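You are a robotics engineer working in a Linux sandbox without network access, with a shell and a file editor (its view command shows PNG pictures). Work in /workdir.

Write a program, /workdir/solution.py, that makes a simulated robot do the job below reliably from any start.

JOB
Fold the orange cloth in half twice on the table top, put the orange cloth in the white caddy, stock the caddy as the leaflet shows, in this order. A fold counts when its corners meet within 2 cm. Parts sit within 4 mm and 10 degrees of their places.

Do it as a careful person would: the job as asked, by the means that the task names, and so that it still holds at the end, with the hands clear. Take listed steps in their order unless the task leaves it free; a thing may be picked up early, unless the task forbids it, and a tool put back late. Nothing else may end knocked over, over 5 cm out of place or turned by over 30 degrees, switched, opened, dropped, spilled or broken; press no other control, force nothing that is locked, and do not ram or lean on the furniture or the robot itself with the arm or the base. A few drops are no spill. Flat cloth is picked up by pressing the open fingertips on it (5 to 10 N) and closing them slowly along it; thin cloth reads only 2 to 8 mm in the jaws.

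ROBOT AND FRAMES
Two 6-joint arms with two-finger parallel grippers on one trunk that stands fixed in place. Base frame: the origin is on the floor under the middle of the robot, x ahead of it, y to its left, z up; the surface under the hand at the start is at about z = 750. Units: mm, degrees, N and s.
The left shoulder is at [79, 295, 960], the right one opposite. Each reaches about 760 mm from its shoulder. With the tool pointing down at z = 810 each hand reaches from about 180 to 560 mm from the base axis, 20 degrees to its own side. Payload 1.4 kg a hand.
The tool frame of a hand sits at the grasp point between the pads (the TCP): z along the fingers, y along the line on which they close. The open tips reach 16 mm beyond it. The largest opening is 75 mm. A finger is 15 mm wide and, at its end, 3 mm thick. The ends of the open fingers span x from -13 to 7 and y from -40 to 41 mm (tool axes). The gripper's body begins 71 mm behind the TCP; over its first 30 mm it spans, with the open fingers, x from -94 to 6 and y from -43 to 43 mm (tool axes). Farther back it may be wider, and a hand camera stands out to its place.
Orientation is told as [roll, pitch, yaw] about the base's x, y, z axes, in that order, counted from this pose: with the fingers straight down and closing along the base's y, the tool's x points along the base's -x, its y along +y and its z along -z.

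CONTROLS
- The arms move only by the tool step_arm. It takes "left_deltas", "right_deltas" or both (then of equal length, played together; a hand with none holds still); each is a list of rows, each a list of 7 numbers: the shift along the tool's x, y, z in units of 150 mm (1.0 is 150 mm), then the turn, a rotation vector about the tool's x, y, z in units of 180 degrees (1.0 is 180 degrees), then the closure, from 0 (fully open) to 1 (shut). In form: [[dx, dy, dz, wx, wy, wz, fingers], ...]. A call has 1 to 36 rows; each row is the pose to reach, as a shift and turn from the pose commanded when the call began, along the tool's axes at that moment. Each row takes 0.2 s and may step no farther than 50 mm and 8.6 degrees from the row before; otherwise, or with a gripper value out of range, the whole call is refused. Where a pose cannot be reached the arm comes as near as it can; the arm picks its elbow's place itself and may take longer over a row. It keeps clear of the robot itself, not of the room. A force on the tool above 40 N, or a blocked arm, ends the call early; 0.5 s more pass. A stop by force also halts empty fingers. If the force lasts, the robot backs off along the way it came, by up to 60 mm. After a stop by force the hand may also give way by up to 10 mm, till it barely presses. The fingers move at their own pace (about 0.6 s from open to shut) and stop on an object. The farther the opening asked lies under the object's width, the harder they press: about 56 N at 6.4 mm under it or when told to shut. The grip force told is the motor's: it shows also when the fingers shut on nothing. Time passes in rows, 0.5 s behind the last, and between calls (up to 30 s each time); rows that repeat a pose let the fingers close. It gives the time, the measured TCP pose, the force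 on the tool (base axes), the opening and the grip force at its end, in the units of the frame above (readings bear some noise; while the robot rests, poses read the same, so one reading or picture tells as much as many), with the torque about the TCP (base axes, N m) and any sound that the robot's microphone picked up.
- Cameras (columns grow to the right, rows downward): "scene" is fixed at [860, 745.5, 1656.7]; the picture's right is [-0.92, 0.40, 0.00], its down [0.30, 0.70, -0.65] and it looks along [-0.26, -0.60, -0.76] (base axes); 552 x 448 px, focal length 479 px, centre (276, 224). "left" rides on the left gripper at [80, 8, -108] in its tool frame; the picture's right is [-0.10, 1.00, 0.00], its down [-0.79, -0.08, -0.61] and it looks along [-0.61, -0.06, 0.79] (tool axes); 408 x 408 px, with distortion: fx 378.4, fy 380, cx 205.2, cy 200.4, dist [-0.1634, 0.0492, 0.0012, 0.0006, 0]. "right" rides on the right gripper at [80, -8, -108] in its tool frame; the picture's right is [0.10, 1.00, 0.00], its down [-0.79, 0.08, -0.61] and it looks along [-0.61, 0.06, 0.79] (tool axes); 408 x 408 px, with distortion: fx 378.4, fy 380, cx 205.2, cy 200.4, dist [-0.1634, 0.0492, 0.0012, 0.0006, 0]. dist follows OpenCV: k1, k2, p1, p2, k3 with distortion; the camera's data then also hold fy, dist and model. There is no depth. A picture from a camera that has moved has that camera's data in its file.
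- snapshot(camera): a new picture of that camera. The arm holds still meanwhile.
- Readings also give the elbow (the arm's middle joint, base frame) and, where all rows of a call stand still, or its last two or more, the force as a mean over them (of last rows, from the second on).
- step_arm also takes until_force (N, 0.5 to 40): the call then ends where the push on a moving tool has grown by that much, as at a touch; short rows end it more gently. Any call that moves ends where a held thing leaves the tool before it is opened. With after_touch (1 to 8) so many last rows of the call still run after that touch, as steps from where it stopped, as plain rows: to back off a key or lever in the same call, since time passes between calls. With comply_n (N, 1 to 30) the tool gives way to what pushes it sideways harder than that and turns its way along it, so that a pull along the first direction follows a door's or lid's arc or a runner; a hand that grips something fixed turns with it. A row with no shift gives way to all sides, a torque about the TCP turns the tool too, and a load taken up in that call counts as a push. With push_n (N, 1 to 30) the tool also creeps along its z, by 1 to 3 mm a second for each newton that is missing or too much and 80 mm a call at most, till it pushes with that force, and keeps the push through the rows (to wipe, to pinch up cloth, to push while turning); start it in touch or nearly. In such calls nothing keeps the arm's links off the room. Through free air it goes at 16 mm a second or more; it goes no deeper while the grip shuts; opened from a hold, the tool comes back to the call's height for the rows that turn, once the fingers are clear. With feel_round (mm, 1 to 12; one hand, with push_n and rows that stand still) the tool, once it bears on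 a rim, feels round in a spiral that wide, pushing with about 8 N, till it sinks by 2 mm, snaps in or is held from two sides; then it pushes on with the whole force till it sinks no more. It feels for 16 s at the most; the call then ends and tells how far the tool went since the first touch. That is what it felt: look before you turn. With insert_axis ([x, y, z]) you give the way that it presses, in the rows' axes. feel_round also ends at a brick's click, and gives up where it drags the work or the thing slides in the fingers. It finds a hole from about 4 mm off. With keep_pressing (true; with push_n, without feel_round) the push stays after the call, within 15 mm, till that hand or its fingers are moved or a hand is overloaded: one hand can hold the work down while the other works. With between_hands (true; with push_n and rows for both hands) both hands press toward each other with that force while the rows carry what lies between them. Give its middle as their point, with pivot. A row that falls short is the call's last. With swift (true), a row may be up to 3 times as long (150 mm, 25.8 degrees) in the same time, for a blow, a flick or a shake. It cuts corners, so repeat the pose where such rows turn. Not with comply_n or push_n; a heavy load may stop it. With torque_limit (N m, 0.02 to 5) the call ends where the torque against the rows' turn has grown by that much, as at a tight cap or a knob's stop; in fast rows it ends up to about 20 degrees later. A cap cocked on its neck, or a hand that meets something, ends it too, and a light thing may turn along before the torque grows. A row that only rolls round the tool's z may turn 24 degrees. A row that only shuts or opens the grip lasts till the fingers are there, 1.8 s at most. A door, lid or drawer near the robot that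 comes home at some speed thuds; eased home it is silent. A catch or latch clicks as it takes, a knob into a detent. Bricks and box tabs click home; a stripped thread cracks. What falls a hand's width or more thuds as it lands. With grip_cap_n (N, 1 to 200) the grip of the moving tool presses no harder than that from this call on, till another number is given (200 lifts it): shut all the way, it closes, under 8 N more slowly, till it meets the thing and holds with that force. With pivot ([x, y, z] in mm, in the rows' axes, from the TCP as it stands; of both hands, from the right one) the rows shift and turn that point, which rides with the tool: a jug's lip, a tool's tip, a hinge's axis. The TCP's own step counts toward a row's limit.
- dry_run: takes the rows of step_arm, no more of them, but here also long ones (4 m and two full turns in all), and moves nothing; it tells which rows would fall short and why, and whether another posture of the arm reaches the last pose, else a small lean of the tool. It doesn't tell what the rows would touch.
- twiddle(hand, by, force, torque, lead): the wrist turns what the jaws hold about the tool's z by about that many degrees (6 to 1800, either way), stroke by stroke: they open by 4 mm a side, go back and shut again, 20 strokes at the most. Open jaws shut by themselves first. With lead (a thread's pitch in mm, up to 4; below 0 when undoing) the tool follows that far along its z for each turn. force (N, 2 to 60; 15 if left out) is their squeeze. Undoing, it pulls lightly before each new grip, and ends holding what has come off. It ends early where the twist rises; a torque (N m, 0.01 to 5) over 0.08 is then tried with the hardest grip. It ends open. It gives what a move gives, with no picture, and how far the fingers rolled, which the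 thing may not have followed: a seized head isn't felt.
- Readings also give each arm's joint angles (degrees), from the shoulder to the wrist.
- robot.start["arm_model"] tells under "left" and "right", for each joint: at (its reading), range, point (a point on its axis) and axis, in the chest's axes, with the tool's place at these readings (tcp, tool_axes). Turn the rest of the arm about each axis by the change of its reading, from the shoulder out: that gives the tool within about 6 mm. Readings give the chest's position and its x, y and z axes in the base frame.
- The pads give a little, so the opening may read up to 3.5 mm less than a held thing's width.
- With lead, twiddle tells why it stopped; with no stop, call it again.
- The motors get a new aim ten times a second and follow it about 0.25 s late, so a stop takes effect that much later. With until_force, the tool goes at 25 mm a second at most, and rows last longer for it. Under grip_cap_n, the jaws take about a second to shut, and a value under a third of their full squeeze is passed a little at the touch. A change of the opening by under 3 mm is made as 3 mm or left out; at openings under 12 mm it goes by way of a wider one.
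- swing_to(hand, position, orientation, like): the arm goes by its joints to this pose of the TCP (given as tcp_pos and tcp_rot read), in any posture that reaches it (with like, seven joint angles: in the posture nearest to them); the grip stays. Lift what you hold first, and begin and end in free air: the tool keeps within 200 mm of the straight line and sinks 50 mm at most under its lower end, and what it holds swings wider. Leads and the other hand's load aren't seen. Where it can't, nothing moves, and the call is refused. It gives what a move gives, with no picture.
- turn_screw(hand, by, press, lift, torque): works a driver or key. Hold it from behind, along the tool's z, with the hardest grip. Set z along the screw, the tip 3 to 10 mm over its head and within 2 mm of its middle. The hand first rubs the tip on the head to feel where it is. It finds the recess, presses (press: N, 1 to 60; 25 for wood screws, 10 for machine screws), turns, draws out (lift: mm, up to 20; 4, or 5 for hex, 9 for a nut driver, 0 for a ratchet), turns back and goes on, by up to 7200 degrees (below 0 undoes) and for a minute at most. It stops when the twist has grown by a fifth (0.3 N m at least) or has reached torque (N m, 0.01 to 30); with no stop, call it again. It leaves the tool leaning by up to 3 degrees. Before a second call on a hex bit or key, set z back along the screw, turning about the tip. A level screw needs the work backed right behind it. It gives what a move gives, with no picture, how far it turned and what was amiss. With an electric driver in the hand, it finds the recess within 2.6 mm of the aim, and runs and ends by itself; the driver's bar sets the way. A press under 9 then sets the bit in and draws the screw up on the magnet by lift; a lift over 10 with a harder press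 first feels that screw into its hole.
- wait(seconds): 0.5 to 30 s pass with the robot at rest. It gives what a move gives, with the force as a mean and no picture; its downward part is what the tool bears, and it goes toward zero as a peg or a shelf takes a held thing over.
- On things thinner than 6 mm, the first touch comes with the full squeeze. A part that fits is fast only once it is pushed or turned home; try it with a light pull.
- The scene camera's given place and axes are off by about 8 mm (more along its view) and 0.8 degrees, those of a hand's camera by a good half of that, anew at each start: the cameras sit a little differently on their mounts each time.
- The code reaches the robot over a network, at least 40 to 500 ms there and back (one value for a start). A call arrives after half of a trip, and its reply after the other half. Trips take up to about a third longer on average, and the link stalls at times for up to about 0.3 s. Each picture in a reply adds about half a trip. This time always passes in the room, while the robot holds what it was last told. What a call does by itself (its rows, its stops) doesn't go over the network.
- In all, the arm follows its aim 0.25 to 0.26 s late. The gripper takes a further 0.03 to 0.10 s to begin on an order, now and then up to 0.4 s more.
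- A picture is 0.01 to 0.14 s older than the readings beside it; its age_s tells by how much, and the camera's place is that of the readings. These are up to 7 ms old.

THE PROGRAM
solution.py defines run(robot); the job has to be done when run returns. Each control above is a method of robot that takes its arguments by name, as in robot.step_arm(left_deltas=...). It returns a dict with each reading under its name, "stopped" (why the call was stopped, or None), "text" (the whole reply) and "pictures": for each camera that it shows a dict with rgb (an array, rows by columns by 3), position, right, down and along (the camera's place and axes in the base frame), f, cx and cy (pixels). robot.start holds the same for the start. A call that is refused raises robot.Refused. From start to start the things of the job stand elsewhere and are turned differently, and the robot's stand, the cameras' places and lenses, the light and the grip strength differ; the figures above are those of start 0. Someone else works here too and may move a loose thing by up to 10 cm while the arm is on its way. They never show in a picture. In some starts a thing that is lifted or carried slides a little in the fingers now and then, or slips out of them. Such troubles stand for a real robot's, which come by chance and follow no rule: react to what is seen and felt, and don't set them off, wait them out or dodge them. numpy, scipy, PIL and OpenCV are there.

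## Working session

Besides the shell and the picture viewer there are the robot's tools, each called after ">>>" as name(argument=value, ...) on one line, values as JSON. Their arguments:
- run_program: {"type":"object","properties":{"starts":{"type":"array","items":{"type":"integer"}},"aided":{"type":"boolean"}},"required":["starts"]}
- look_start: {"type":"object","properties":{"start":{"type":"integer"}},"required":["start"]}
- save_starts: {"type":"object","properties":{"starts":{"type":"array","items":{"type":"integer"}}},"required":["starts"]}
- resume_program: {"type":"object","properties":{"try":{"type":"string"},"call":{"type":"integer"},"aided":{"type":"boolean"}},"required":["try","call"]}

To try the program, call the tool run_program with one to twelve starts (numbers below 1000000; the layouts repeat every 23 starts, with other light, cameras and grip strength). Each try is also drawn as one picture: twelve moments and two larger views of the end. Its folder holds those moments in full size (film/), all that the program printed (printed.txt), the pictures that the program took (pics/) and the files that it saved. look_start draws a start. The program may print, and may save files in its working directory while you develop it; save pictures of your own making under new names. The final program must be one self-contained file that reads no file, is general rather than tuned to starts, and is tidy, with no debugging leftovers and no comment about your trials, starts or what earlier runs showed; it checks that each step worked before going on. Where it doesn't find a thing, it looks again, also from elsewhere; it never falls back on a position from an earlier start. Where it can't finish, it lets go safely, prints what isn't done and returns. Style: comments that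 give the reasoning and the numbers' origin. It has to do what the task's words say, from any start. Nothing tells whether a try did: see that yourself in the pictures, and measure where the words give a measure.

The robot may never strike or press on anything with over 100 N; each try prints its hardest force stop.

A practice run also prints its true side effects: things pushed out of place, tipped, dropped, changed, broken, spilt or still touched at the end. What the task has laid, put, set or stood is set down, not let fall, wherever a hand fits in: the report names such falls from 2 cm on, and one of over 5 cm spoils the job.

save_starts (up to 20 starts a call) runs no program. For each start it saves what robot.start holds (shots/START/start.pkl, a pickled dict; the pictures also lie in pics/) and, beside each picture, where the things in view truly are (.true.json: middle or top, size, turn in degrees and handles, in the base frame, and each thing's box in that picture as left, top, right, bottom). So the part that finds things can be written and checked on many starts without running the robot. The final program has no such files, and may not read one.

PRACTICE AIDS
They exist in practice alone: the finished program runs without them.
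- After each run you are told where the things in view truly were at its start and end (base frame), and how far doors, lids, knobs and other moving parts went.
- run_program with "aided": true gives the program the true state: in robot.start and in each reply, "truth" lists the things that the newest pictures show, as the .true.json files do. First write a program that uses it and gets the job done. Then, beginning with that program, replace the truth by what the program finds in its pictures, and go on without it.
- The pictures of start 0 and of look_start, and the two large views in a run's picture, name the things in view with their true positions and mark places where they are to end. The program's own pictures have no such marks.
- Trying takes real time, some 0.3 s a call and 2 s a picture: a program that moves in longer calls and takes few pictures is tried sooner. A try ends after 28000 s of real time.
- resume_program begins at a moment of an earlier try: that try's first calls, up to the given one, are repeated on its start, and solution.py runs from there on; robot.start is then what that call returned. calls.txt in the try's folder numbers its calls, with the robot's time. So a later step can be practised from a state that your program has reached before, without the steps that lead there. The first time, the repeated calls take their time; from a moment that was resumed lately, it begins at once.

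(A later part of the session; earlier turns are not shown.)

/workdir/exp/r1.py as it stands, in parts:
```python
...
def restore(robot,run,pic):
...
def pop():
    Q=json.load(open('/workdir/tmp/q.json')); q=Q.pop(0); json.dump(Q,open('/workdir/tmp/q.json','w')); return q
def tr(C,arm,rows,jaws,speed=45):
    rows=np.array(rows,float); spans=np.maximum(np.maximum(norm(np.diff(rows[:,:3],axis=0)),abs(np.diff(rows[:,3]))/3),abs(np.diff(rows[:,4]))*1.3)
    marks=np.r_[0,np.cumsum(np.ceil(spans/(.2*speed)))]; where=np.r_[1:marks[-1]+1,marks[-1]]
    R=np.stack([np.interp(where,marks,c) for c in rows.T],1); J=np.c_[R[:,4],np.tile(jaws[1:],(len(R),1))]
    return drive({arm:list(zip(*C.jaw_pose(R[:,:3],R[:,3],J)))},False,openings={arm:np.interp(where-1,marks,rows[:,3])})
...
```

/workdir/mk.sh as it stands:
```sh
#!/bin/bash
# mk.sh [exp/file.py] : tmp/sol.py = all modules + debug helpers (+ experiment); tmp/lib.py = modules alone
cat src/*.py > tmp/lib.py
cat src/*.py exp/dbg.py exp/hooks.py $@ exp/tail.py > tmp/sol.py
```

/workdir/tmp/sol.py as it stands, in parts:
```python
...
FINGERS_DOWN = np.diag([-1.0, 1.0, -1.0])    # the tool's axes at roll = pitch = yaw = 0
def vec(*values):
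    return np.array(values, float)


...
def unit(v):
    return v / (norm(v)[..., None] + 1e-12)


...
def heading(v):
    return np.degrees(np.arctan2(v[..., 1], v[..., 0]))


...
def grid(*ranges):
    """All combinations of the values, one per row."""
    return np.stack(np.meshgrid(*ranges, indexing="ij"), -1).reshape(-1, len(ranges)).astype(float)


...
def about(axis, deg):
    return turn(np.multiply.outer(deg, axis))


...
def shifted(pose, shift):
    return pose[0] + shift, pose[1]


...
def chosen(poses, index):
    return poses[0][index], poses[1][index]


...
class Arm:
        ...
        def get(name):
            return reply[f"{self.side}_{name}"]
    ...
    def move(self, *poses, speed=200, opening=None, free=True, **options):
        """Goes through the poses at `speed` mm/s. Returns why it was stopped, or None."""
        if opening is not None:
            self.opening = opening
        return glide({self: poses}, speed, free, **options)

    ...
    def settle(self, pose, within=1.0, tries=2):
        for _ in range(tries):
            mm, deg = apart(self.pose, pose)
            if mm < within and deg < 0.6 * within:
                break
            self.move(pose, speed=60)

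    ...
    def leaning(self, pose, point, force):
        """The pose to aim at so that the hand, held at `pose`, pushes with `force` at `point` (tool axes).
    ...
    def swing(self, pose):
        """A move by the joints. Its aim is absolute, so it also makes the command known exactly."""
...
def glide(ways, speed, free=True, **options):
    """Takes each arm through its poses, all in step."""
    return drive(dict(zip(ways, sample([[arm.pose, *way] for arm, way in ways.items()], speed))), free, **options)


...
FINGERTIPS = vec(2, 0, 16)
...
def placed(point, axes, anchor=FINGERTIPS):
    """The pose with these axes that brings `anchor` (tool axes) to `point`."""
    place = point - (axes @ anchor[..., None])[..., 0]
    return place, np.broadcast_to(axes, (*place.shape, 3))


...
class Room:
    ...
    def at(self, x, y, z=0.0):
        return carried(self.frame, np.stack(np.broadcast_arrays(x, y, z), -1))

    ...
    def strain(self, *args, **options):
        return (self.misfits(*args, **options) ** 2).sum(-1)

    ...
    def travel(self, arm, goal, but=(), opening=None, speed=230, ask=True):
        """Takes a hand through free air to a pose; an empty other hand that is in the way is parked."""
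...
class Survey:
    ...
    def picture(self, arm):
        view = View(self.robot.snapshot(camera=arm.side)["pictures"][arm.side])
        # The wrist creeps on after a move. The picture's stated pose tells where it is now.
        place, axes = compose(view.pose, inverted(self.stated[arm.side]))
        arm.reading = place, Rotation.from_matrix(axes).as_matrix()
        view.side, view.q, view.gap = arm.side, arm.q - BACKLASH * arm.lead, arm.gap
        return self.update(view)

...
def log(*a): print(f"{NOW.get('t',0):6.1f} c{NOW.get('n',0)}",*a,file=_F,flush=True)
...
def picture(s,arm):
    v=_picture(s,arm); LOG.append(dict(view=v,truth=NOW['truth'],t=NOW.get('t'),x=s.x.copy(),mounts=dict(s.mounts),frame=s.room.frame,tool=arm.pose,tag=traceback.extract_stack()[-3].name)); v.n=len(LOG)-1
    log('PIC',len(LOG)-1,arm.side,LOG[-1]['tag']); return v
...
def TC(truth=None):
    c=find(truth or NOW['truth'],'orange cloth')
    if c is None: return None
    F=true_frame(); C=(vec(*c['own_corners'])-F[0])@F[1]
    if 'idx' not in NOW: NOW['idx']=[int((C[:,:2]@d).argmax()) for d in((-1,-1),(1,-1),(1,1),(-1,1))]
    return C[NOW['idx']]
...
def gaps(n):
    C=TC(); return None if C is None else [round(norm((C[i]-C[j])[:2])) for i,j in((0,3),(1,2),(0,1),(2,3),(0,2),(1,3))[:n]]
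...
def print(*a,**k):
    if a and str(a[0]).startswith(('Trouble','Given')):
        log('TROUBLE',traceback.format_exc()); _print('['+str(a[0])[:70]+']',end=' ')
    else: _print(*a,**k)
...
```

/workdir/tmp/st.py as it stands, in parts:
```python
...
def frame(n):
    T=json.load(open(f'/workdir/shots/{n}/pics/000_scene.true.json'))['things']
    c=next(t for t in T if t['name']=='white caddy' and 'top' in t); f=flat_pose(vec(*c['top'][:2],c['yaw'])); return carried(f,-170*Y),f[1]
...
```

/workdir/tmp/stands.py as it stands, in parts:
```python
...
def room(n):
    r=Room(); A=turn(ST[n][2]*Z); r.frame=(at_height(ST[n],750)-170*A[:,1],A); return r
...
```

View /workdir/tmp/a.png

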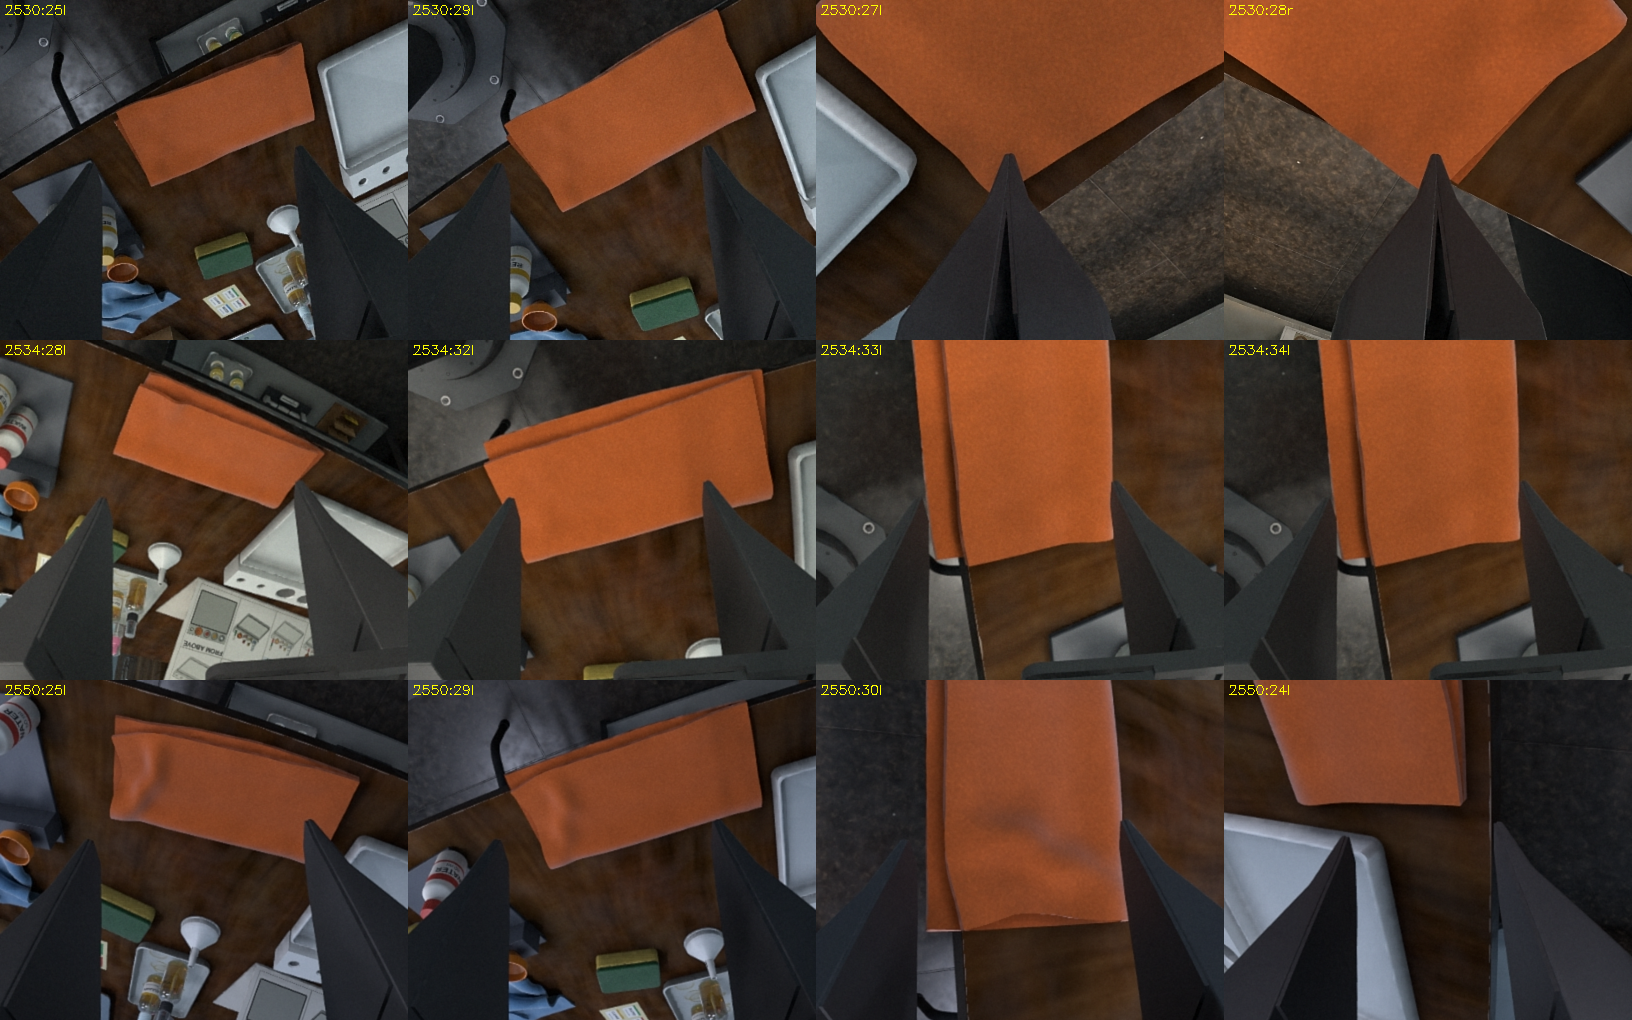

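```bash
cd /workdir; cat exp/r1.py; cat exp/dbg.py | head -70; for s in 2530 2534 2543 2551 2550; do grep -n "STATE free\|## measure\|## locate" runs/061_start$s/log.txt | cut -c1-150 | awk '/STATE free/{c++} c==2' | head -3; done
```

```text
import json
def restore(robot,run,pic):
    E=pickle.load(open(f'/workdir/runs/{run}/log.pkl','rb')); e=E['pics'][pic]
    class R0: start=pickle.load(open(f'/workdir/shots/{int(run.split("start")[1])%23}/start.pkl','rb'))
    S=Survey(R0); S.robot=robot
    for a in S.arms.values(): a.robot=robot; a.take(robot.start); a.command=a.reading; a.opening=0 if a.gap<15 else 75
    robot.start['pictures']=R0.start['pictures']
    S.x,S.cov,S.mounts=e['x'].copy(),E['cov'],e['mounts']; S.room.frame=e['frame']; S.publish(); del S.room.boxes['unknown']
    c=next(c for c in (find(t,'white caddy','top') for t in [E['start']]+[x['truth'] for x in E['pics']]) if c)
    f=flat_pose(vec(*c['top'][:2],c['yaw'])); NOW['F']=carried(f,-170*Y),f[1]; TC(E['start']); NOW['truth']=e['truth']; robot.start['truth']=e['truth']
    class K: survey=S; room=S.room; arms=list(S.arms.values()); balls=staticmethod(lambda:np.zeros((0,4)))
    return S,Cloth(K)
def pop():
    Q=json.load(open('/workdir/tmp/q.json')); q=Q.pop(0); json.dump(Q,open('/workdir/tmp/q.json','w')); return q
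def tr(C,arm,rows,jaws,speed=45):
    rows=np.array(rows,float); spans=np.maximum(np.maximum(norm(np.diff(rows[:,:3],axis=0)),abs(np.diff(rows[:,3]))/3),abs(np.diff(rows[:,4]))*1.3)
    marks=np.r_[0,np.cumsum(np.ceil(spans/(.2*speed)))]; where=np.r_[1:marks[-1]+1,marks[-1]]
    R=np.stack([np.interp(where,marks,c) for c in rows.T],1); J=np.c_[R[:,4],np.tile(jaws[1:],(len(R),1))]
    return drive({arm:list(zip(*C.jaw_pose(R[:,:3],R[:,3],J)))},False,openings={arm:np.interp(where-1,marks,rows[:,3])})
def run(robot):
    q=pop(); S,C=restore(robot,q['run'],q['pic']); C.layers=2; arm=S.arms[q['arm']]; jaws=vec(*q['jaws']); arm.load=vec((*FINGERTIPS,3))
    arm.swing(shifted(arm.pose,3*Z)); C.hooks[arm]=vec(22,-14)
    T=TC(); lie=T[[0,3],:2].mean(0)+C.tip(arm)[:2]*0
    def show(tag): S.picture(arm); print(tag,TS(),'|',end=' ')
    dy=q.get('dy',0); dx=q.get('dx',0); dz=q.get('dz',0)
    for P in q.get('path',[[(0,4,22,jaws[0],0),(0,2,6,jaws[0],0)]]):
        C.carry([{arm:(np.r_[lie+(22+dx+x,14+dy+y),12+z+dz],C.axes((sl,*jaws[1:]))@about(Z,r))} for x,y,z,sl,r in P],60)
    t=C.tip(arm); print(q['v'],dx,dy,dz,jaws,t.round(),end=' '); show('laid')
    arm.load=NO_LOAD; s=jaws[0]; g=arm.gap
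    for k,rows in enumerate(eval(q['rows'])):
        rows=np.array(rows,float)+np.r_[t,0,0]; tr(C,arm,rows,jaws,q.get('speed',45)); show(f's{k}')
    print(gaps(6))


# ---- development only
import pickle, os, time, traceback
np.set_printoptions(suppress=True,precision=1,linewidth=220)
LOG=[]; NOW={}; _F=open('log.txt','w')
START=int(os.getcwd().split('start')[-1]) if 'start' in os.getcwd() else int(os.environ.get('K',0))
def log(*a): print(f"{NOW.get('t',0):6.1f} c{NOW.get('n',0)}",*a,file=_F,flush=True)
def extra(r): return ' '.join(l for l in r['text'].split('\n') if not l.startswith(('left_','right_','chest','time_s','stopped','truth','left joints','right joints')))[:200]
class Spy:
    def __init__(s,r): s.r=r; s.start=r.start; s.Refused=r.Refused; NOW['robot']=s; NOW['truth']=r.start.get('truth')
    def __getattr__(s,n):
        def f(**k):
            o=getattr(s.r,n)(**k); NOW['t']=o.get('time_s',NOW.get('t',0)); NOW['n']=NOW.get('n',0)+1; NOW['reply']=o
            if n=='snapshot': NOW['truth']=o.get('truth')
            return o
        return f
def loc(p): 
    r=NOW['S'].room
    return p if r.frame is None else r.local(p)
_drive=drive
def drive(paths,free=True,**o):
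    s=_drive(paths,free,**o)
    for a,p in paths.items():
        log('  go',a.side[0],len(p),loc(fingertips(a)),'e',a.pose[0]-p[-1][0],turn_of(a.pose[1]@p[-1][1].T),'F',a.force,'gap',a.gap,s or '',extra(NOW['reply']) if s else '')
    return s
_grip=grip
def grip(o,**k):
    s=_grip(o,**k); log('  grip',[(a.side[0],round(r[-1],1),a.gap) for a,r in o.items()],k or '',s or ''); return s
_init=Survey.__init__
def init(s,*a): NOW['S']=s; _init(s,*a)
Survey.__init__=init
_picture=Survey.picture
def picture(s,arm):
    v=_picture(s,arm); LOG.append(dict(view=v,truth=NOW['truth'],t=NOW.get('t'),x=s.x.copy(),mounts=dict(s.mounts),frame=s.room.frame,tool=arm.pose,tag=traceback.extract_stack()[-3].name)); v.n=len(LOG)-1
    log('PIC',len(LOG)-1,arm.side,LOG[-1]['tag']); return v
Survey.picture=picture
def scene():
    v=View(NOW['robot'].snapshot(camera='scene')['pictures']['scene']); v.side='scene'
    LOG.append(dict(view=v,truth=NOW['truth'],t=NOW.get('t'),frame=NOW['S'].room.frame,tag='scene')); return len(LOG)-1
def traced(cls,name,show=lambda r:r):
    f=getattr(cls,name)
    def g(*a,**k):
        t=time.process_time(); r=f(*a,**k); log(name,show(r),f'{time.process_time()-t:.2f}s'); return r
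    setattr(cls,name,g)
traced(Survey,'see_caddy'); traced(Survey,'see_edge'); traced(Room,'route',lambda r:(len(r[0]),round(r[1],1))); traced(Survey,'vantage',lambda r:r is not None)
def find(truth,name,key='centre'):
    return next((t for t in truth or () if t['name']==name and key in t),None)
def save():
    out=[dict(e,view={k:x for k,x in vars(e['view']).items() if k not in('tone','clear')}) for e in LOG]
    S=NOW.get('S')
    pickle.dump(dict(pics=out,start=NOW['robot'].start.get('truth'),x=S and S.x,cov=S and S.cov,mounts=S and S.mounts,frame=S and S.room.frame),open('log.pkl','wb'))
363: 289.5 c140 STATE free 40 T 136,-10,8 144,-16,14 132,11,18 138,-10,2
371: 292.9 c142 ## measure [143.3  -9.7 266.  -18.4] T 136,-10,8 144,-16,14 132,11,18 138,-10,2 0.1s
378: 294.9 c144 ## locate [ -2.2 199.2  -0.2] 0.2s
433: 334.7 c154 STATE free 48 T 148,-6,9 125,8,8 132,3,15 139,-5,3
441: 337.8 c156 ## measure [124.5  11.4 240.1 -30.6] T 148,-6,9 125,8,8 132,3,15 139,-5,3 0.1s
448: 341.3 c158 ## locate [ -5.3 201.   -0. ] 0.2s
299: 233.5 c111 STATE free 36 T 388,-46,1 384,-22,4 387,-21,-2 388,-39,13
313: 241.1 c115 ## measure [265.4 -15.2 384.2 -47.3] T 388,-46,1 384,-22,4 387,-21,-2 388,-39,13 0.2s
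320: 244.8 c117 ## locate [  0.6 197.3   0.1] 0.1s
322: 257.4 c122 STATE free 36 T 386,-37,0 382,-29,-2 388,-26,-5 374,-42,8
336: 265.3 c126 ## measure [256.3 -13.  376.6 -39. ] T 386,-37,0 382,-29,-2 388,-26,-5 374,-42,8 0.2s
343: 269.0 c128 ## locate [  0.8 196.4   0.1] 0.1s
300: 251.8 c110 STATE free 34 T 135,-15,3 154,-42,-28 150,-40,-17 135,-13,-3
314: 259.4 c114 ## measure [142.6 -41.2 265.5 -45.5] T 135,-15,3 154,-42,-28 150,-40,-17 135,-13,-3 0.2s
321: 261.9 c116 ## locate [ -3.  198.1  -0. ] 0.1s
```

```bash
cd /workdir; cat src/20_arm.py
```

```text
# ------------------------------------------------------------------ moving the arms

class Trouble(Exception):
    """A step that cannot be carried out as planned."""


FULL_GAP = 75.0
ROW_MM, ROW_DEG, MAX_ROWS = 48.0, 8.3, 36    # just inside the limits of step_arm
# Friction lets each joint trail its command by about this many degrees. These are first guesses:
# every free move refines them.
JOINT_PLAY = vec(0.42, 1.1, 0.95, 0.9, 0.85, 0.85)
JOINT_GIVE = vec(0.5, 0.5, 0.42, 2.2, 3.5, 3.5)    # degrees per N m, from pressing on the table
# The gears' slack: a link stays this far behind its motor (measured with the hand cameras).
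BACKLASH = vec(0.2, 0.07, 0.05, 0.05, 0.1, 0.1)
# Why the tool is not where it is read, each with its usual size: zero errors of the six joints
# (degrees), shift (mm) and turn of the tool, shift and turn of the arm's foot.
FLAW_SIZES = np.r_[0.6, 0.6, 0.9, 2.0, 1.6, 1.2, [2.5] * 3, 0.4, 0.4, 0.9, [3.0] * 3, 0.6, 0.6, 0.3]
FLAW_GROUPS = [6, 9, 12, 15]


def flawed(side, q, flaws):
    joint, tool_shift, tool_turn, base_shift, base_turn = np.split(flaws, FLAW_GROUPS)
    place, axes = forward(side, q + joint)
    foot = turn(base_turn)
    return TURRET[side] + base_shift + (place + axes @ tool_shift - TURRET[side]) @ foot.T, foot @ axes @ turn(tool_turn)


def sample(ways, speed):
    """One pose per 0.2 s row along straight pieces through equally many poses per way, easing in and out."""
    spans = np.max([[max(mm / (0.2 * speed), deg / np.clip(0.06 * speed, 3, 7), 1e-3)
                     for mm, deg in map(apart, way[:-1], way[1:])] for way in ways], 0)
    marks = np.r_[0, np.cumsum(spans)]
    steps = np.r_[0.5, np.ones(int(np.ceil(marks[-1] - 1.3))), 0.55, 0.25] if marks[-1] > 1.3 else np.ones(2)
    where = np.interp(np.cumsum(steps) / steps.sum() * marks[-1], marks, np.arange(len(marks)))
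    index = np.minimum(where.astype(int), len(marks) - 2)
    return [[blend(way[i], way[i + 1], w - i) for i, w in zip(index, where)] for way in ways]


class Arm:
    """One arm. Poses given to it and taken from it are true ones, not the motors' readings."""

    def __init__(self, robot, side):
        self.robot, self.side = robot, side
        self.flaws = np.zeros(len(FLAW_SIZES))
        self.opening = FULL_GAP
        self.load = np.zeros((0, 4))    # what the hand holds, as balls in tool axes
        # Per joint: the middle and the half width of its play, their covariance, and the side of
        # the play (-1 to 1) that the command is on.
        self.play = np.c_[np.zeros(6), JOINT_PLAY]
        self.play_cov = np.tile(np.diag([0.05, 0.03]), (6, 1, 1))
        self.lead = np.zeros(6)
        self.take(robot.start)
        self.command = self.reading

    def take(self, reply):
        def get(name):
            return reply[f"{self.side}_{name}"]
        self.reading = vec(*get("tcp_pos")), from_rpy(get("tcp_rot"))
        self.force, self.gap = vec(*get("wrist_force")), get("finger_gap")

    @property
    def q(self):
        return inverse(self.side, self.reading)

    @property
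    def pose(self):
        return flawed(self.side, self.q - BACKLASH * self.lead, self.flaws)

    def joints(self, pose, least_bend=-np.inf):
        """The motor angles that truly give this pose."""
        joint, tool_shift, tool_turn, base_shift, base_turn = np.split(self.flaws, FLAW_GROUPS)
        back = turn(-base_turn)
        axes = back @ pose[1] @ turn(-tool_turn)
        place = TURRET[self.side] + (pose[0] - TURRET[self.side] - base_shift) @ back.T - axes @ tool_shift
        return inverse(self.side, (place, axes), least_bend) - joint

    def bearing(self, point):
        return heading(point - TURRET[self.side])

    def commands(self, path, onward=False):
        """The poses to command so that the joints, trailing by their play, follow the path. If it goes
        `onward` the way the joints have come, they keep their present trail, which is more exact."""
        middle, half = self.play.T
        trail = inverse(self.side, self.command) - self.q
        self.lead = np.clip((trail - middle) / half, -1, 1)
        before, aims = self.q - BACKLASH * self.lead, []
        for pose, q in zip(path, np.clip(self.joints(stacked(path), 10), JOINT_LOW - 3, JOINT_HIGH + 1)):
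            if apart(flawed(self.side, q, self.flaws), pose)[0] > 30:
                raise Trouble(f"the {self.side} arm cannot reach {pose[0].round()}")
            if not onward:
                self.lead = np.clip(self.lead + (q - before) / 0.1, -1, 1)
                trail = middle + self.lead * half
            aims.append(q + trail + self.lead * BACKLASH)
            before = q
        return list(zip(*forward(self.side, np.array(aims))))

    def learn(self, q_before):
        """Kalman step: a joint that has just moved freely trails by one half of its play. One that
        sticks although it trails by more shows that the play is wider."""
        trail = inverse(self.side, self.command) - self.q
        travel = abs(self.q - q_before)
        self.play_cov += np.eye(2) * 0.003 * min(1 + travel.max() / 8, 4)
        stuck = self.lead * (trail - self.play[:, 0]) > self.play[:, 1] + 0.2
        for j in np.flatnonzero(((travel > 0.2) | stuck) & (abs(self.lead) > 0.99)):
            h = vec(1, self.lead[j])
            # Stick and slip scatter it by 0.2 degrees; after a fast move the joint is still creeping.
            noise = 0.04 + (travel[j] / 25) ** 2
            gain = self.play_cov[j] @ h / (h @ self.play_cov[j] @ h + noise)
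            self.play[j] += gain * (trail[j] - h @ self.play[j])
            self.play_cov[j] -= np.outer(gain, h @ self.play_cov[j])
        self.play[:, 1] = np.clip(self.play[:, 1], 0.4 * JOINT_PLAY, 2 * JOINT_PLAY)

    def row(self, command, opening):
        place, axes = self.command
        return np.r_[axes.T @ (command[0] - place) / 150, turn_of(axes.T @ command[1]) / 180,
                     np.clip(1 - opening / FULL_GAP, 0, 1)].tolist()

    def move(self, *poses, speed=200, opening=None, free=True, **options):
        """Goes through the poses at `speed` mm/s. Returns why it was stopped, or None."""
        if opening is not None:
            self.opening = opening
        return glide({self: poses}, speed, free, **options)

    def arc(self, start, goal):
        """Poses on the way on which every joint turns evenly; it stays within reach if its ends do."""
        a, b = self.joints(start, 10), self.joints(goal, 10)
        return list(zip(*flawed(self.side, np.linspace(a, b, int(abs(b - a).max() / 5) + 2)[1:], self.flaws)))

    def settle(self, pose, within=1.0, tries=2):
        for _ in range(tries):
            mm, deg = apart(self.pose, pose)
            if mm < within and deg < 0.6 * within:
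                break
            self.move(pose, speed=60)

    def relax(self):
        """Ends a push where the hand has got to, so that it does not spring on when it comes free."""
        self.move(self.pose, speed=60, free=False)

    def leaning(self, pose, point, force):
        """The pose to aim at so that the hand, held at `pose`, pushes with `force` at `point` (tool axes).
        Aiming straight into the table instead would make the soft wrist skid."""
        q = self.joints(pose, 10)

        def place(q):
            return carried(flawed(self.side, q, self.flaws), point)

        torques = force @ jacobian(place, q)[1] * np.degrees(1e-3)
        return flawed(self.side, np.clip(q + JOINT_GIVE * torques, JOINT_LOW, JOINT_HIGH), self.flaws)

    def swing(self, pose):
        """A move by the joints. Its aim is absolute, so it also makes the command known exactly."""
        q_before, q = self.q, self.joints(pose)
        self.lead = np.sign(q - q_before)
        command = forward(self.side, q + self.play[:, 0] + self.lead * self.play[:, 1])
        self.take(self.robot.swing_to(hand=self.side, position=command[0].tolist(),
                                      orientation=to_rpy(command[1]).tolist()))
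        self.command = command
        self.learn(q_before)


def drive(paths, free=True, onward=False, openings=None, **options):
    """Plays equally long paths, given by arm, as may be an opening for each pose. Returns why they were
    stopped, or None."""
    arms = list(paths)
    q_before = [arm.q for arm in arms]
    rows, numbers = [tuple(arm.command for arm in arms)], [0]
    for number, goal in enumerate(zip(*[arm.commands(paths[arm], onward) for arm in arms])):
        last = rows[-1]
        n = int(max(max(mm / ROW_MM, deg / ROW_DEG) for mm, deg in map(apart, last, goal))) + 1
        rows += [tuple(blend(a, b, k / n) for a, b in zip(last, goal)) for k in range(1, n + 1)]
        numbers += [number] * n
    for first in range(1, len(rows), MAX_ROWS):
        part = rows[first:first + MAX_ROWS]
        deltas = {arm.side + "_deltas": [] for arm in arms}
        for i, arm in enumerate(arms):
            for row, number in zip(part, numbers[first:]):
                arm.opening = openings[arm][number] if openings else arm.opening
                deltas[arm.side + "_deltas"].append(arm.row(row[i], arm.opening))
        reply = arms[0].robot.step_arm(**deltas, **options)
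        stopped = reply["stopped"] or ("out of reach" if "out of reach" in reply["text"] else None)
        for i, arm in enumerate(arms):
            arm.take(reply)
            arm.command = part[-1][i]
            if stopped and "measured one" in stopped:
                arm.command = arm.reading
            elif stopped:
                # The command then rests on the rows' way, level with the tool.
                way = [r[i] for r in rows[first - 1:first + MAX_ROWS]]
                way = [blend(a, b, s) for a, b in zip(way[:-1], way[1:]) for s in np.linspace(0, 1, 12)]
                arm.command = min(way, key=lambda pose: np.dot(apart(pose, arm.reading), (1, 0.3)))
                arm.play_cov[:, 0, 0] += 0.3
        if stopped:
            return stopped
    if free:
        for arm, q in zip(arms, q_before):
            arm.learn(q)
    return None


def glide(ways, speed, free=True, **options):
    """Takes each arm through its poses, all in step."""
    return drive(dict(zip(ways, sample([[arm.pose, *way] for arm, way in ways.items()], speed))), free, **options)


def grip(openings, **options):
    """Plays a row for each opening, given by arm, and leaves the arms' commands as they are."""
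    deltas = {arm.side + "_deltas": [arm.row(arm.command, o) for o in rows] for arm, rows in openings.items()}
    reply = next(iter(openings)).robot.step_arm(**deltas, **options)
    for arm, rows in openings.items():
        arm.take(reply)
        arm.opening = rows[-1]
        if reply["stopped"]:
            arm.command, arm.opening = arm.reading, arm.gap
    return reply["stopped"]
```

```bash
cd /workdir; cat > exp/p1.py <<'EOF'
exec(open('/workdir/exp/r1.py').read().split('def tr(')[0])
def run(robot):
    q=pop(); S,C=restore(robot,q['run'],q['pic']); C.layers=4; L=S.arms['left']; R=S.arms['right']; room=S.room
    room.things['kit']=np.c_[room.at(*grid((470,520,570,620),(60,130,200)).T,60),np.full(12,75)]
    L.swing(shifted(L.pose,3*Z)); R.swing(shifted(R.pose,3*Z)); side=q.get('side',-1); o=[3,0,1,2] if side<0 else [2,1,0,3]
    def show(tag,arm=L):
        S.picture(arm); T=TC()[o]
        if TC() is None: return
        print(tag,T[0].round(),'dx',(T[1:,0]-T[0,0]).round(),'dy',(T[1:,1]-T[0,1]).round(),'z',T[1:,2].round(),max(gaps(6)),end='\n')
    def best(arm,points,heads,gap,tilts=(0,)):
        ax=np.array([room.frame[1]@about(Z,h)@about(X,a)@about(Y,b)@FINGERS_DOWN for h in heads for a in tilts for b in tilts]); poses=placed(room.at(*np.array(points,float).T),ax[:,None])
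        c=room.strain(arm,poses,gap).sum(1)+0.002*np.array([a*a+b*b for h in heads for a in tilts for b in tilts]); i=c.argmin(); log('best',i,c.round()); return [chosen(poses,(i,k)) for k in range(len(points))]
    def hold(arm,p,press=5):
        P=best(arm,[(*p,70),(*p,36),(*p,18)],range(0,360,30),0,(-40,-20,0,20,40)); room.travel(arm,P[0],opening=0,ask=False)
        glide({arm:[P[1],P[2],arm.leaning(P[2],FINGERTIPS,-press*Z)]},45,free=False)
    def lift(arm): glide({arm:[shifted(arm.pose,10*Z),shifted(arm.pose,70*Z)]},70)
    def pat(arm,p,d,back,depth,gap=0,z=2.5,tilts=(0,),speed=30):
        d=unit(vec(*d)); p=vec(*p); h=heading(d); a,b=p-back*d,p+depth*d
        P=best(arm,[(*a,60),(*a,z),(*b,z)],(h,h+180) if gap else (h,h+90,h+180,h+270),gap,tilts); room.travel(arm,P[0],opening=gap,ask=False)
        arm.move(P[1],speed=70); arm.settle(P[1]); show(' at',arm) if q.get('all') else 0; arm.move(P[2],speed=speed,free=False); show(' in',arm); arm.move(P[1],P[0],speed=60); show('out',arm)
    show('start'); T=TC()[o]; lo=vec(side*(side*T[:,0]).max(),T[:,1].min()); hi=vec(side*(side*T[:,0]).min(),T[:,1].max())
    def ext():
        T=TC()[o]; return vec(side*(side*T[:,0]).max(),T[:,1].min()),vec(side*(side*T[:,0]).min(),T[:,1].max())
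    exec(q['do'])
EOF
./mk.sh exp/p1.py; cp tmp/sol.py solution.py; python - <<'EOF'
import json
Q=[dict(run='061_start2534',pic=49,do="pat(L,(lo[0],hi[1]+15),(1,0),15,30); lo,hi=ext(); pat(L,(hi[0]+15,lo[1]),(0,1),15,25)"),
dict(run='061_start2530',pic=41,do="pat(L,(hi[0]+15,lo[1]),(0,1),15,35); lo,hi=ext(); hold(R,lo+(85,85)); pat(L,(hi[0]+15,lo[1]),(0,1),15,hi[1]-lo[1],tilts=(-15,0,15)); lift(R); show('end')")]
json.dump(Q,open('/workdir/tmp/q.json','w'))
EOF
grep -n "PIC 49" runs/061_start2534/log.txt; grep -n "PIC 41" runs/061_start2530/log.txt; sed -n 150,158p runs/061_start2534/calls.txt | cut -c1-100
```

```text
438: 337.8 c156 PIC 49 left measure
368: 292.9 c142 PIC 41 left measure
150 329.0 s step_arm
151 330.1 s step_arm
152 330.3 s snapshot
153 334.7 s step_arm
154 334.9 s snapshot
155 337.8 s step_arm
156 338.0 s snapshot
157 341.3 s step_arm
158 341.5 s snapshot
```

>>> resume_program(try="061_start2534", call=156, aided=true)

```text
start 2534: the program ran to its end; ended at 363 s after 17 calls; force stops 0; side effects: none; picture: runs/062_start2534/film.png
truly, at the start (base frame, mm): orange cloth middle [479.0, -26.0, 754.0], its own corners [[483.0, 149.0, 754.0], [305.0, -25.0, 753.0], [487.0, -190.0, 753.0], [639.0, -37.0, 753.0]], 97% lying open; white caddy top [688.0, 175.0, 754.0], turned -135.0 degrees; sealed blue spray middle [271.0, -231.0, 814.0], turned -171.0 degrees; small refill bottle middle [380.0, -70.0, 771.0], turned 67.0 degrees; small water bottle middle [293.0, -160.0, 800.0], turned -35.0 degrees; orange funnel middle [374.0, -209.0, 787.0], turned -44.0 degrees; neck brush middle [328.0, -257.0, 812.0], turned -44.0 degrees; kit board middle [308.0, -184.0, 769.0], turned -134.0 degrees; wiping cloth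 middle [394.0, -378.0, 760.0], its own corners [[404.0, -325.0, 753.0], [512.0, -355.0, 753.0], [445.0, -422.0, 760.0], [262.0, -370.0, 767.0]], 65% lying open; sponge middle [544.0, -205.0, 766.0]; label middle [599.0, -369.0, 751.0], turned -45.0 degrees; small funnel middle [629.0, -113.0, 784.0], turned -45.0 degrees; label middle [623.0, -345.0, 751.0], turned -45.0 degrees; dust cap middle [705.0, -207.0, 862.0], turned -5.0 degrees; black spray button middle [705.0, -207.0, 863.0], slid to -0.0 (shut 0.0, open 6.0); bottle carton lid middle [533.0, -563.0, 878.0], turned to -0.0 degrees (shut 0.0, open 150.0)
truly, at the end (base frame, mm): orange cloth middle [464.0, 78.0, 764.0], its own corners [[465.0, 152.0, 759.0], [493.0, 156.0, 757.0], [483.0, 156.0, 765.0], [472.0, 158.0, 753.0]], 27% lying open; white caddy top [688.0, 175.0, 754.0], turned -135.0 degrees; sealed blue spray middle [271.0, -231.0, 814.0], turned -171.0 degrees; small water bottle middle [293.0, -160.0, 800.0], turned -35.0 degrees; orange funnel middle [374.0, -209.0, 787.0], turned -44.0 degrees; neck brush middle [328.0, -257.0, 812.0], turned -44.0 degrees; wiping cloth middle [394.0, -378.0, 760.0], its own corners [[404.0, -325.0, 753.0], [512.0, -355.0, 753.0], [445.0, -422.0, 760.0], [262.0, -370.0, 767.0]], 65% lying open; white caddy middle [708.0, 155.0, 768.0], turned -135.0 degrees; bottle carton lid middle [533.0, -563.0, 878.0], turned to -0.0 degrees (shut 0.0, open 150.0); small funnel middle [629.0, -113.0, 784.0], turned -45.0 degrees; kit board middle [308.0, -184.0, 769.0], turned -134.0 degrees; bottle carton middle [541.0, -555.0, 814.0], turned -45.0 degrees; sponge middle [544.0, -205.0, 766.0]
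truly, parts that move: black spray button slides from 0 (shut) to 6 (open) mm: -0 at the start, -0 to -0 on the way, -0 at the end; bottle carton lid turns from 0 (shut) to 150 (open) degrees: -0 at the start, -0 to -0 on the way, -0 at the end; white spray button slides from 0 (shut) to 6 (open) mm: -0 at the start, -0 to -0 on the way, -0 at the end
start [139.  -5.   3.] dx [  9. -13.  -7.] dy [-1. 13.  8.] z [ 9.  8. 15.] 27
 in [169.  -5.   3.] dx [10. -4. -0.] dy [ 0. 12.  8.] z [ 9.  5. 15.] 18
out [169.  -6.   3.] dx [  9. -13.  -5.] dy [ 1. 13.  9.] z [ 9.  7. 15.] 25
 in [167.  30.   3.] dx [  9. -13.  -6.] dy [ 1. 15. 10.] z [ 9.  8. 15.] 27
out [165.  29.   3.] dx [  9. -13.  -6.] dy [-1. 16.  9.] z [ 9.  7. 15.] 28
```

>>> resume_program(try="061_start2530", call=142, aided=true)

```text
start 2530: the program ran to its end; ended at 325 s after 22 calls; force stops 0; side effects: none; picture: runs/063_start2530/film.png
truly, at the start (base frame, mm): orange cloth middle [488.0, 83.0, 754.0], its own corners [[494.0, 257.0, 754.0], [314.0, 86.0, 753.0], [494.0, -81.0, 753.0], [648.0, 69.0, 753.0]], 97% lying open; table top top [885.0, 36.0, 750.0], turned -45.0 degrees; white caddy top [723.0, 281.0, 754.0], turned -135.0 degrees; sealed blue spray middle [315.0, 48.0, 814.0], turned -55.0 degrees; small refill bottle middle [352.0, -32.0, 800.0], turned -54.0 degrees; small water bottle middle [290.0, -35.0, 800.0], turned -44.0 degrees; orange funnel middle [390.0, -92.0, 787.0], turned -54.0 degrees; neck brush middle [336.0, -130.0, 812.0], turned -54.0 degrees; wiping cloth middle [429.0, -272.0, 760.0], its own corners [[439.0, -219.0, 753.0], [548.0, -249.0, 753.0], [480.0, -316.0, 760.0], [297.0, -264.0, 767.0]], 65% lying open; bottle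 carton lid middle [569.0, -457.0, 878.0], turned to -0.0 degrees (shut 0.0, open 150.0); bottle carton middle [576.0, -449.0, 814.0], turned -45.0 degrees; kit board middle [329.0, -55.0, 769.0], turned -144.0 degrees
truly, at the end (base frame, mm): orange cloth middle [516.0, 197.0, 764.0], its own corners [[549.0, 269.0, 759.0], [542.0, 271.0, 763.0], [559.0, 256.0, 767.0], [548.0, 269.0, 753.0]], 25% lying open; white caddy top [723.0, 281.0, 754.0], turned -135.0 degrees; sealed blue spray middle [256.0, -198.0, 808.0], turned -55.0 degrees; small refill bottle middle [352.0, -32.0, 800.0], turned -54.0 degrees; small water bottle middle [290.0, -35.0, 800.0], turned -44.0 degrees; orange funnel middle [390.0, -92.0, 787.0], turned -54.0 degrees; neck brush middle [336.0, -130.0, 812.0], turned -54.0 degrees; small funnel middle [665.0, -7.0, 784.0], turned -45.0 degrees; sponge middle [580.0, -99.0, 766.0]; white caddy middle [743.0, 261.0, 768.0], turned -135.0 degrees; kit board middle [329.0, -55.0, 769.0], turned -144.0 degrees; sprayer middle [774.0, -176.0, 806.0], turned -115.0 degrees; white spray button middle [774.0, -176.0, 863.0], slid to -0.0 (shut 0.0, open 6.0); spray bottle middle [774.0, -176.0, 798.0], turned -115.0 degrees; label middle [659.0, -239.0, 751.0], turned -45.0 degrees; drip tray middle [788.0, -166.0, 759.0], turned -45.0 degrees
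truly, parts that move: bottle carton lid turns from 0 (shut) to 150 (open) degrees: -0 at the start, -0 to -0 on the way, -0 at the end; black spray button slides from 0 (shut) to 6 (open) mm: -0 at the start, -0 to -0 on the way, -0 at the end; white spray button slides from 0 (shut) to 6 (open) mm: -0 at the start, -0 to -0 on the way, -0 at the end
start [138. -10.   2.] dx [-1.  6. -6.] dy [ 0. -6. 21.] z [ 8. 14. 18.] 29
 in [139.  34.   3.] dx [-1.  4. -4.] dy [ 1.  2. 30.] z [ 8. 14. 24.] 30
out [136.  34.   3.] dx [-1.  2. -2.] dy [ 1. -4. 25.] z [ 9. 14. 18.] 29
 in [136.  80.   3.] dx [-1.  2.  4.] dy [ 1. -5. 25.] z [ 9. 13. 17.] 30
out [132.  55.   3.] dx [0. 4. 1.] dy [ 1. -5. 19.] z [ 9. 13. 17.] 24
end [132.  55.   3.] dx [-1.  3.  1.] dy [ 1. -6. 17.] z [ 9. 13. 17.] 23
```

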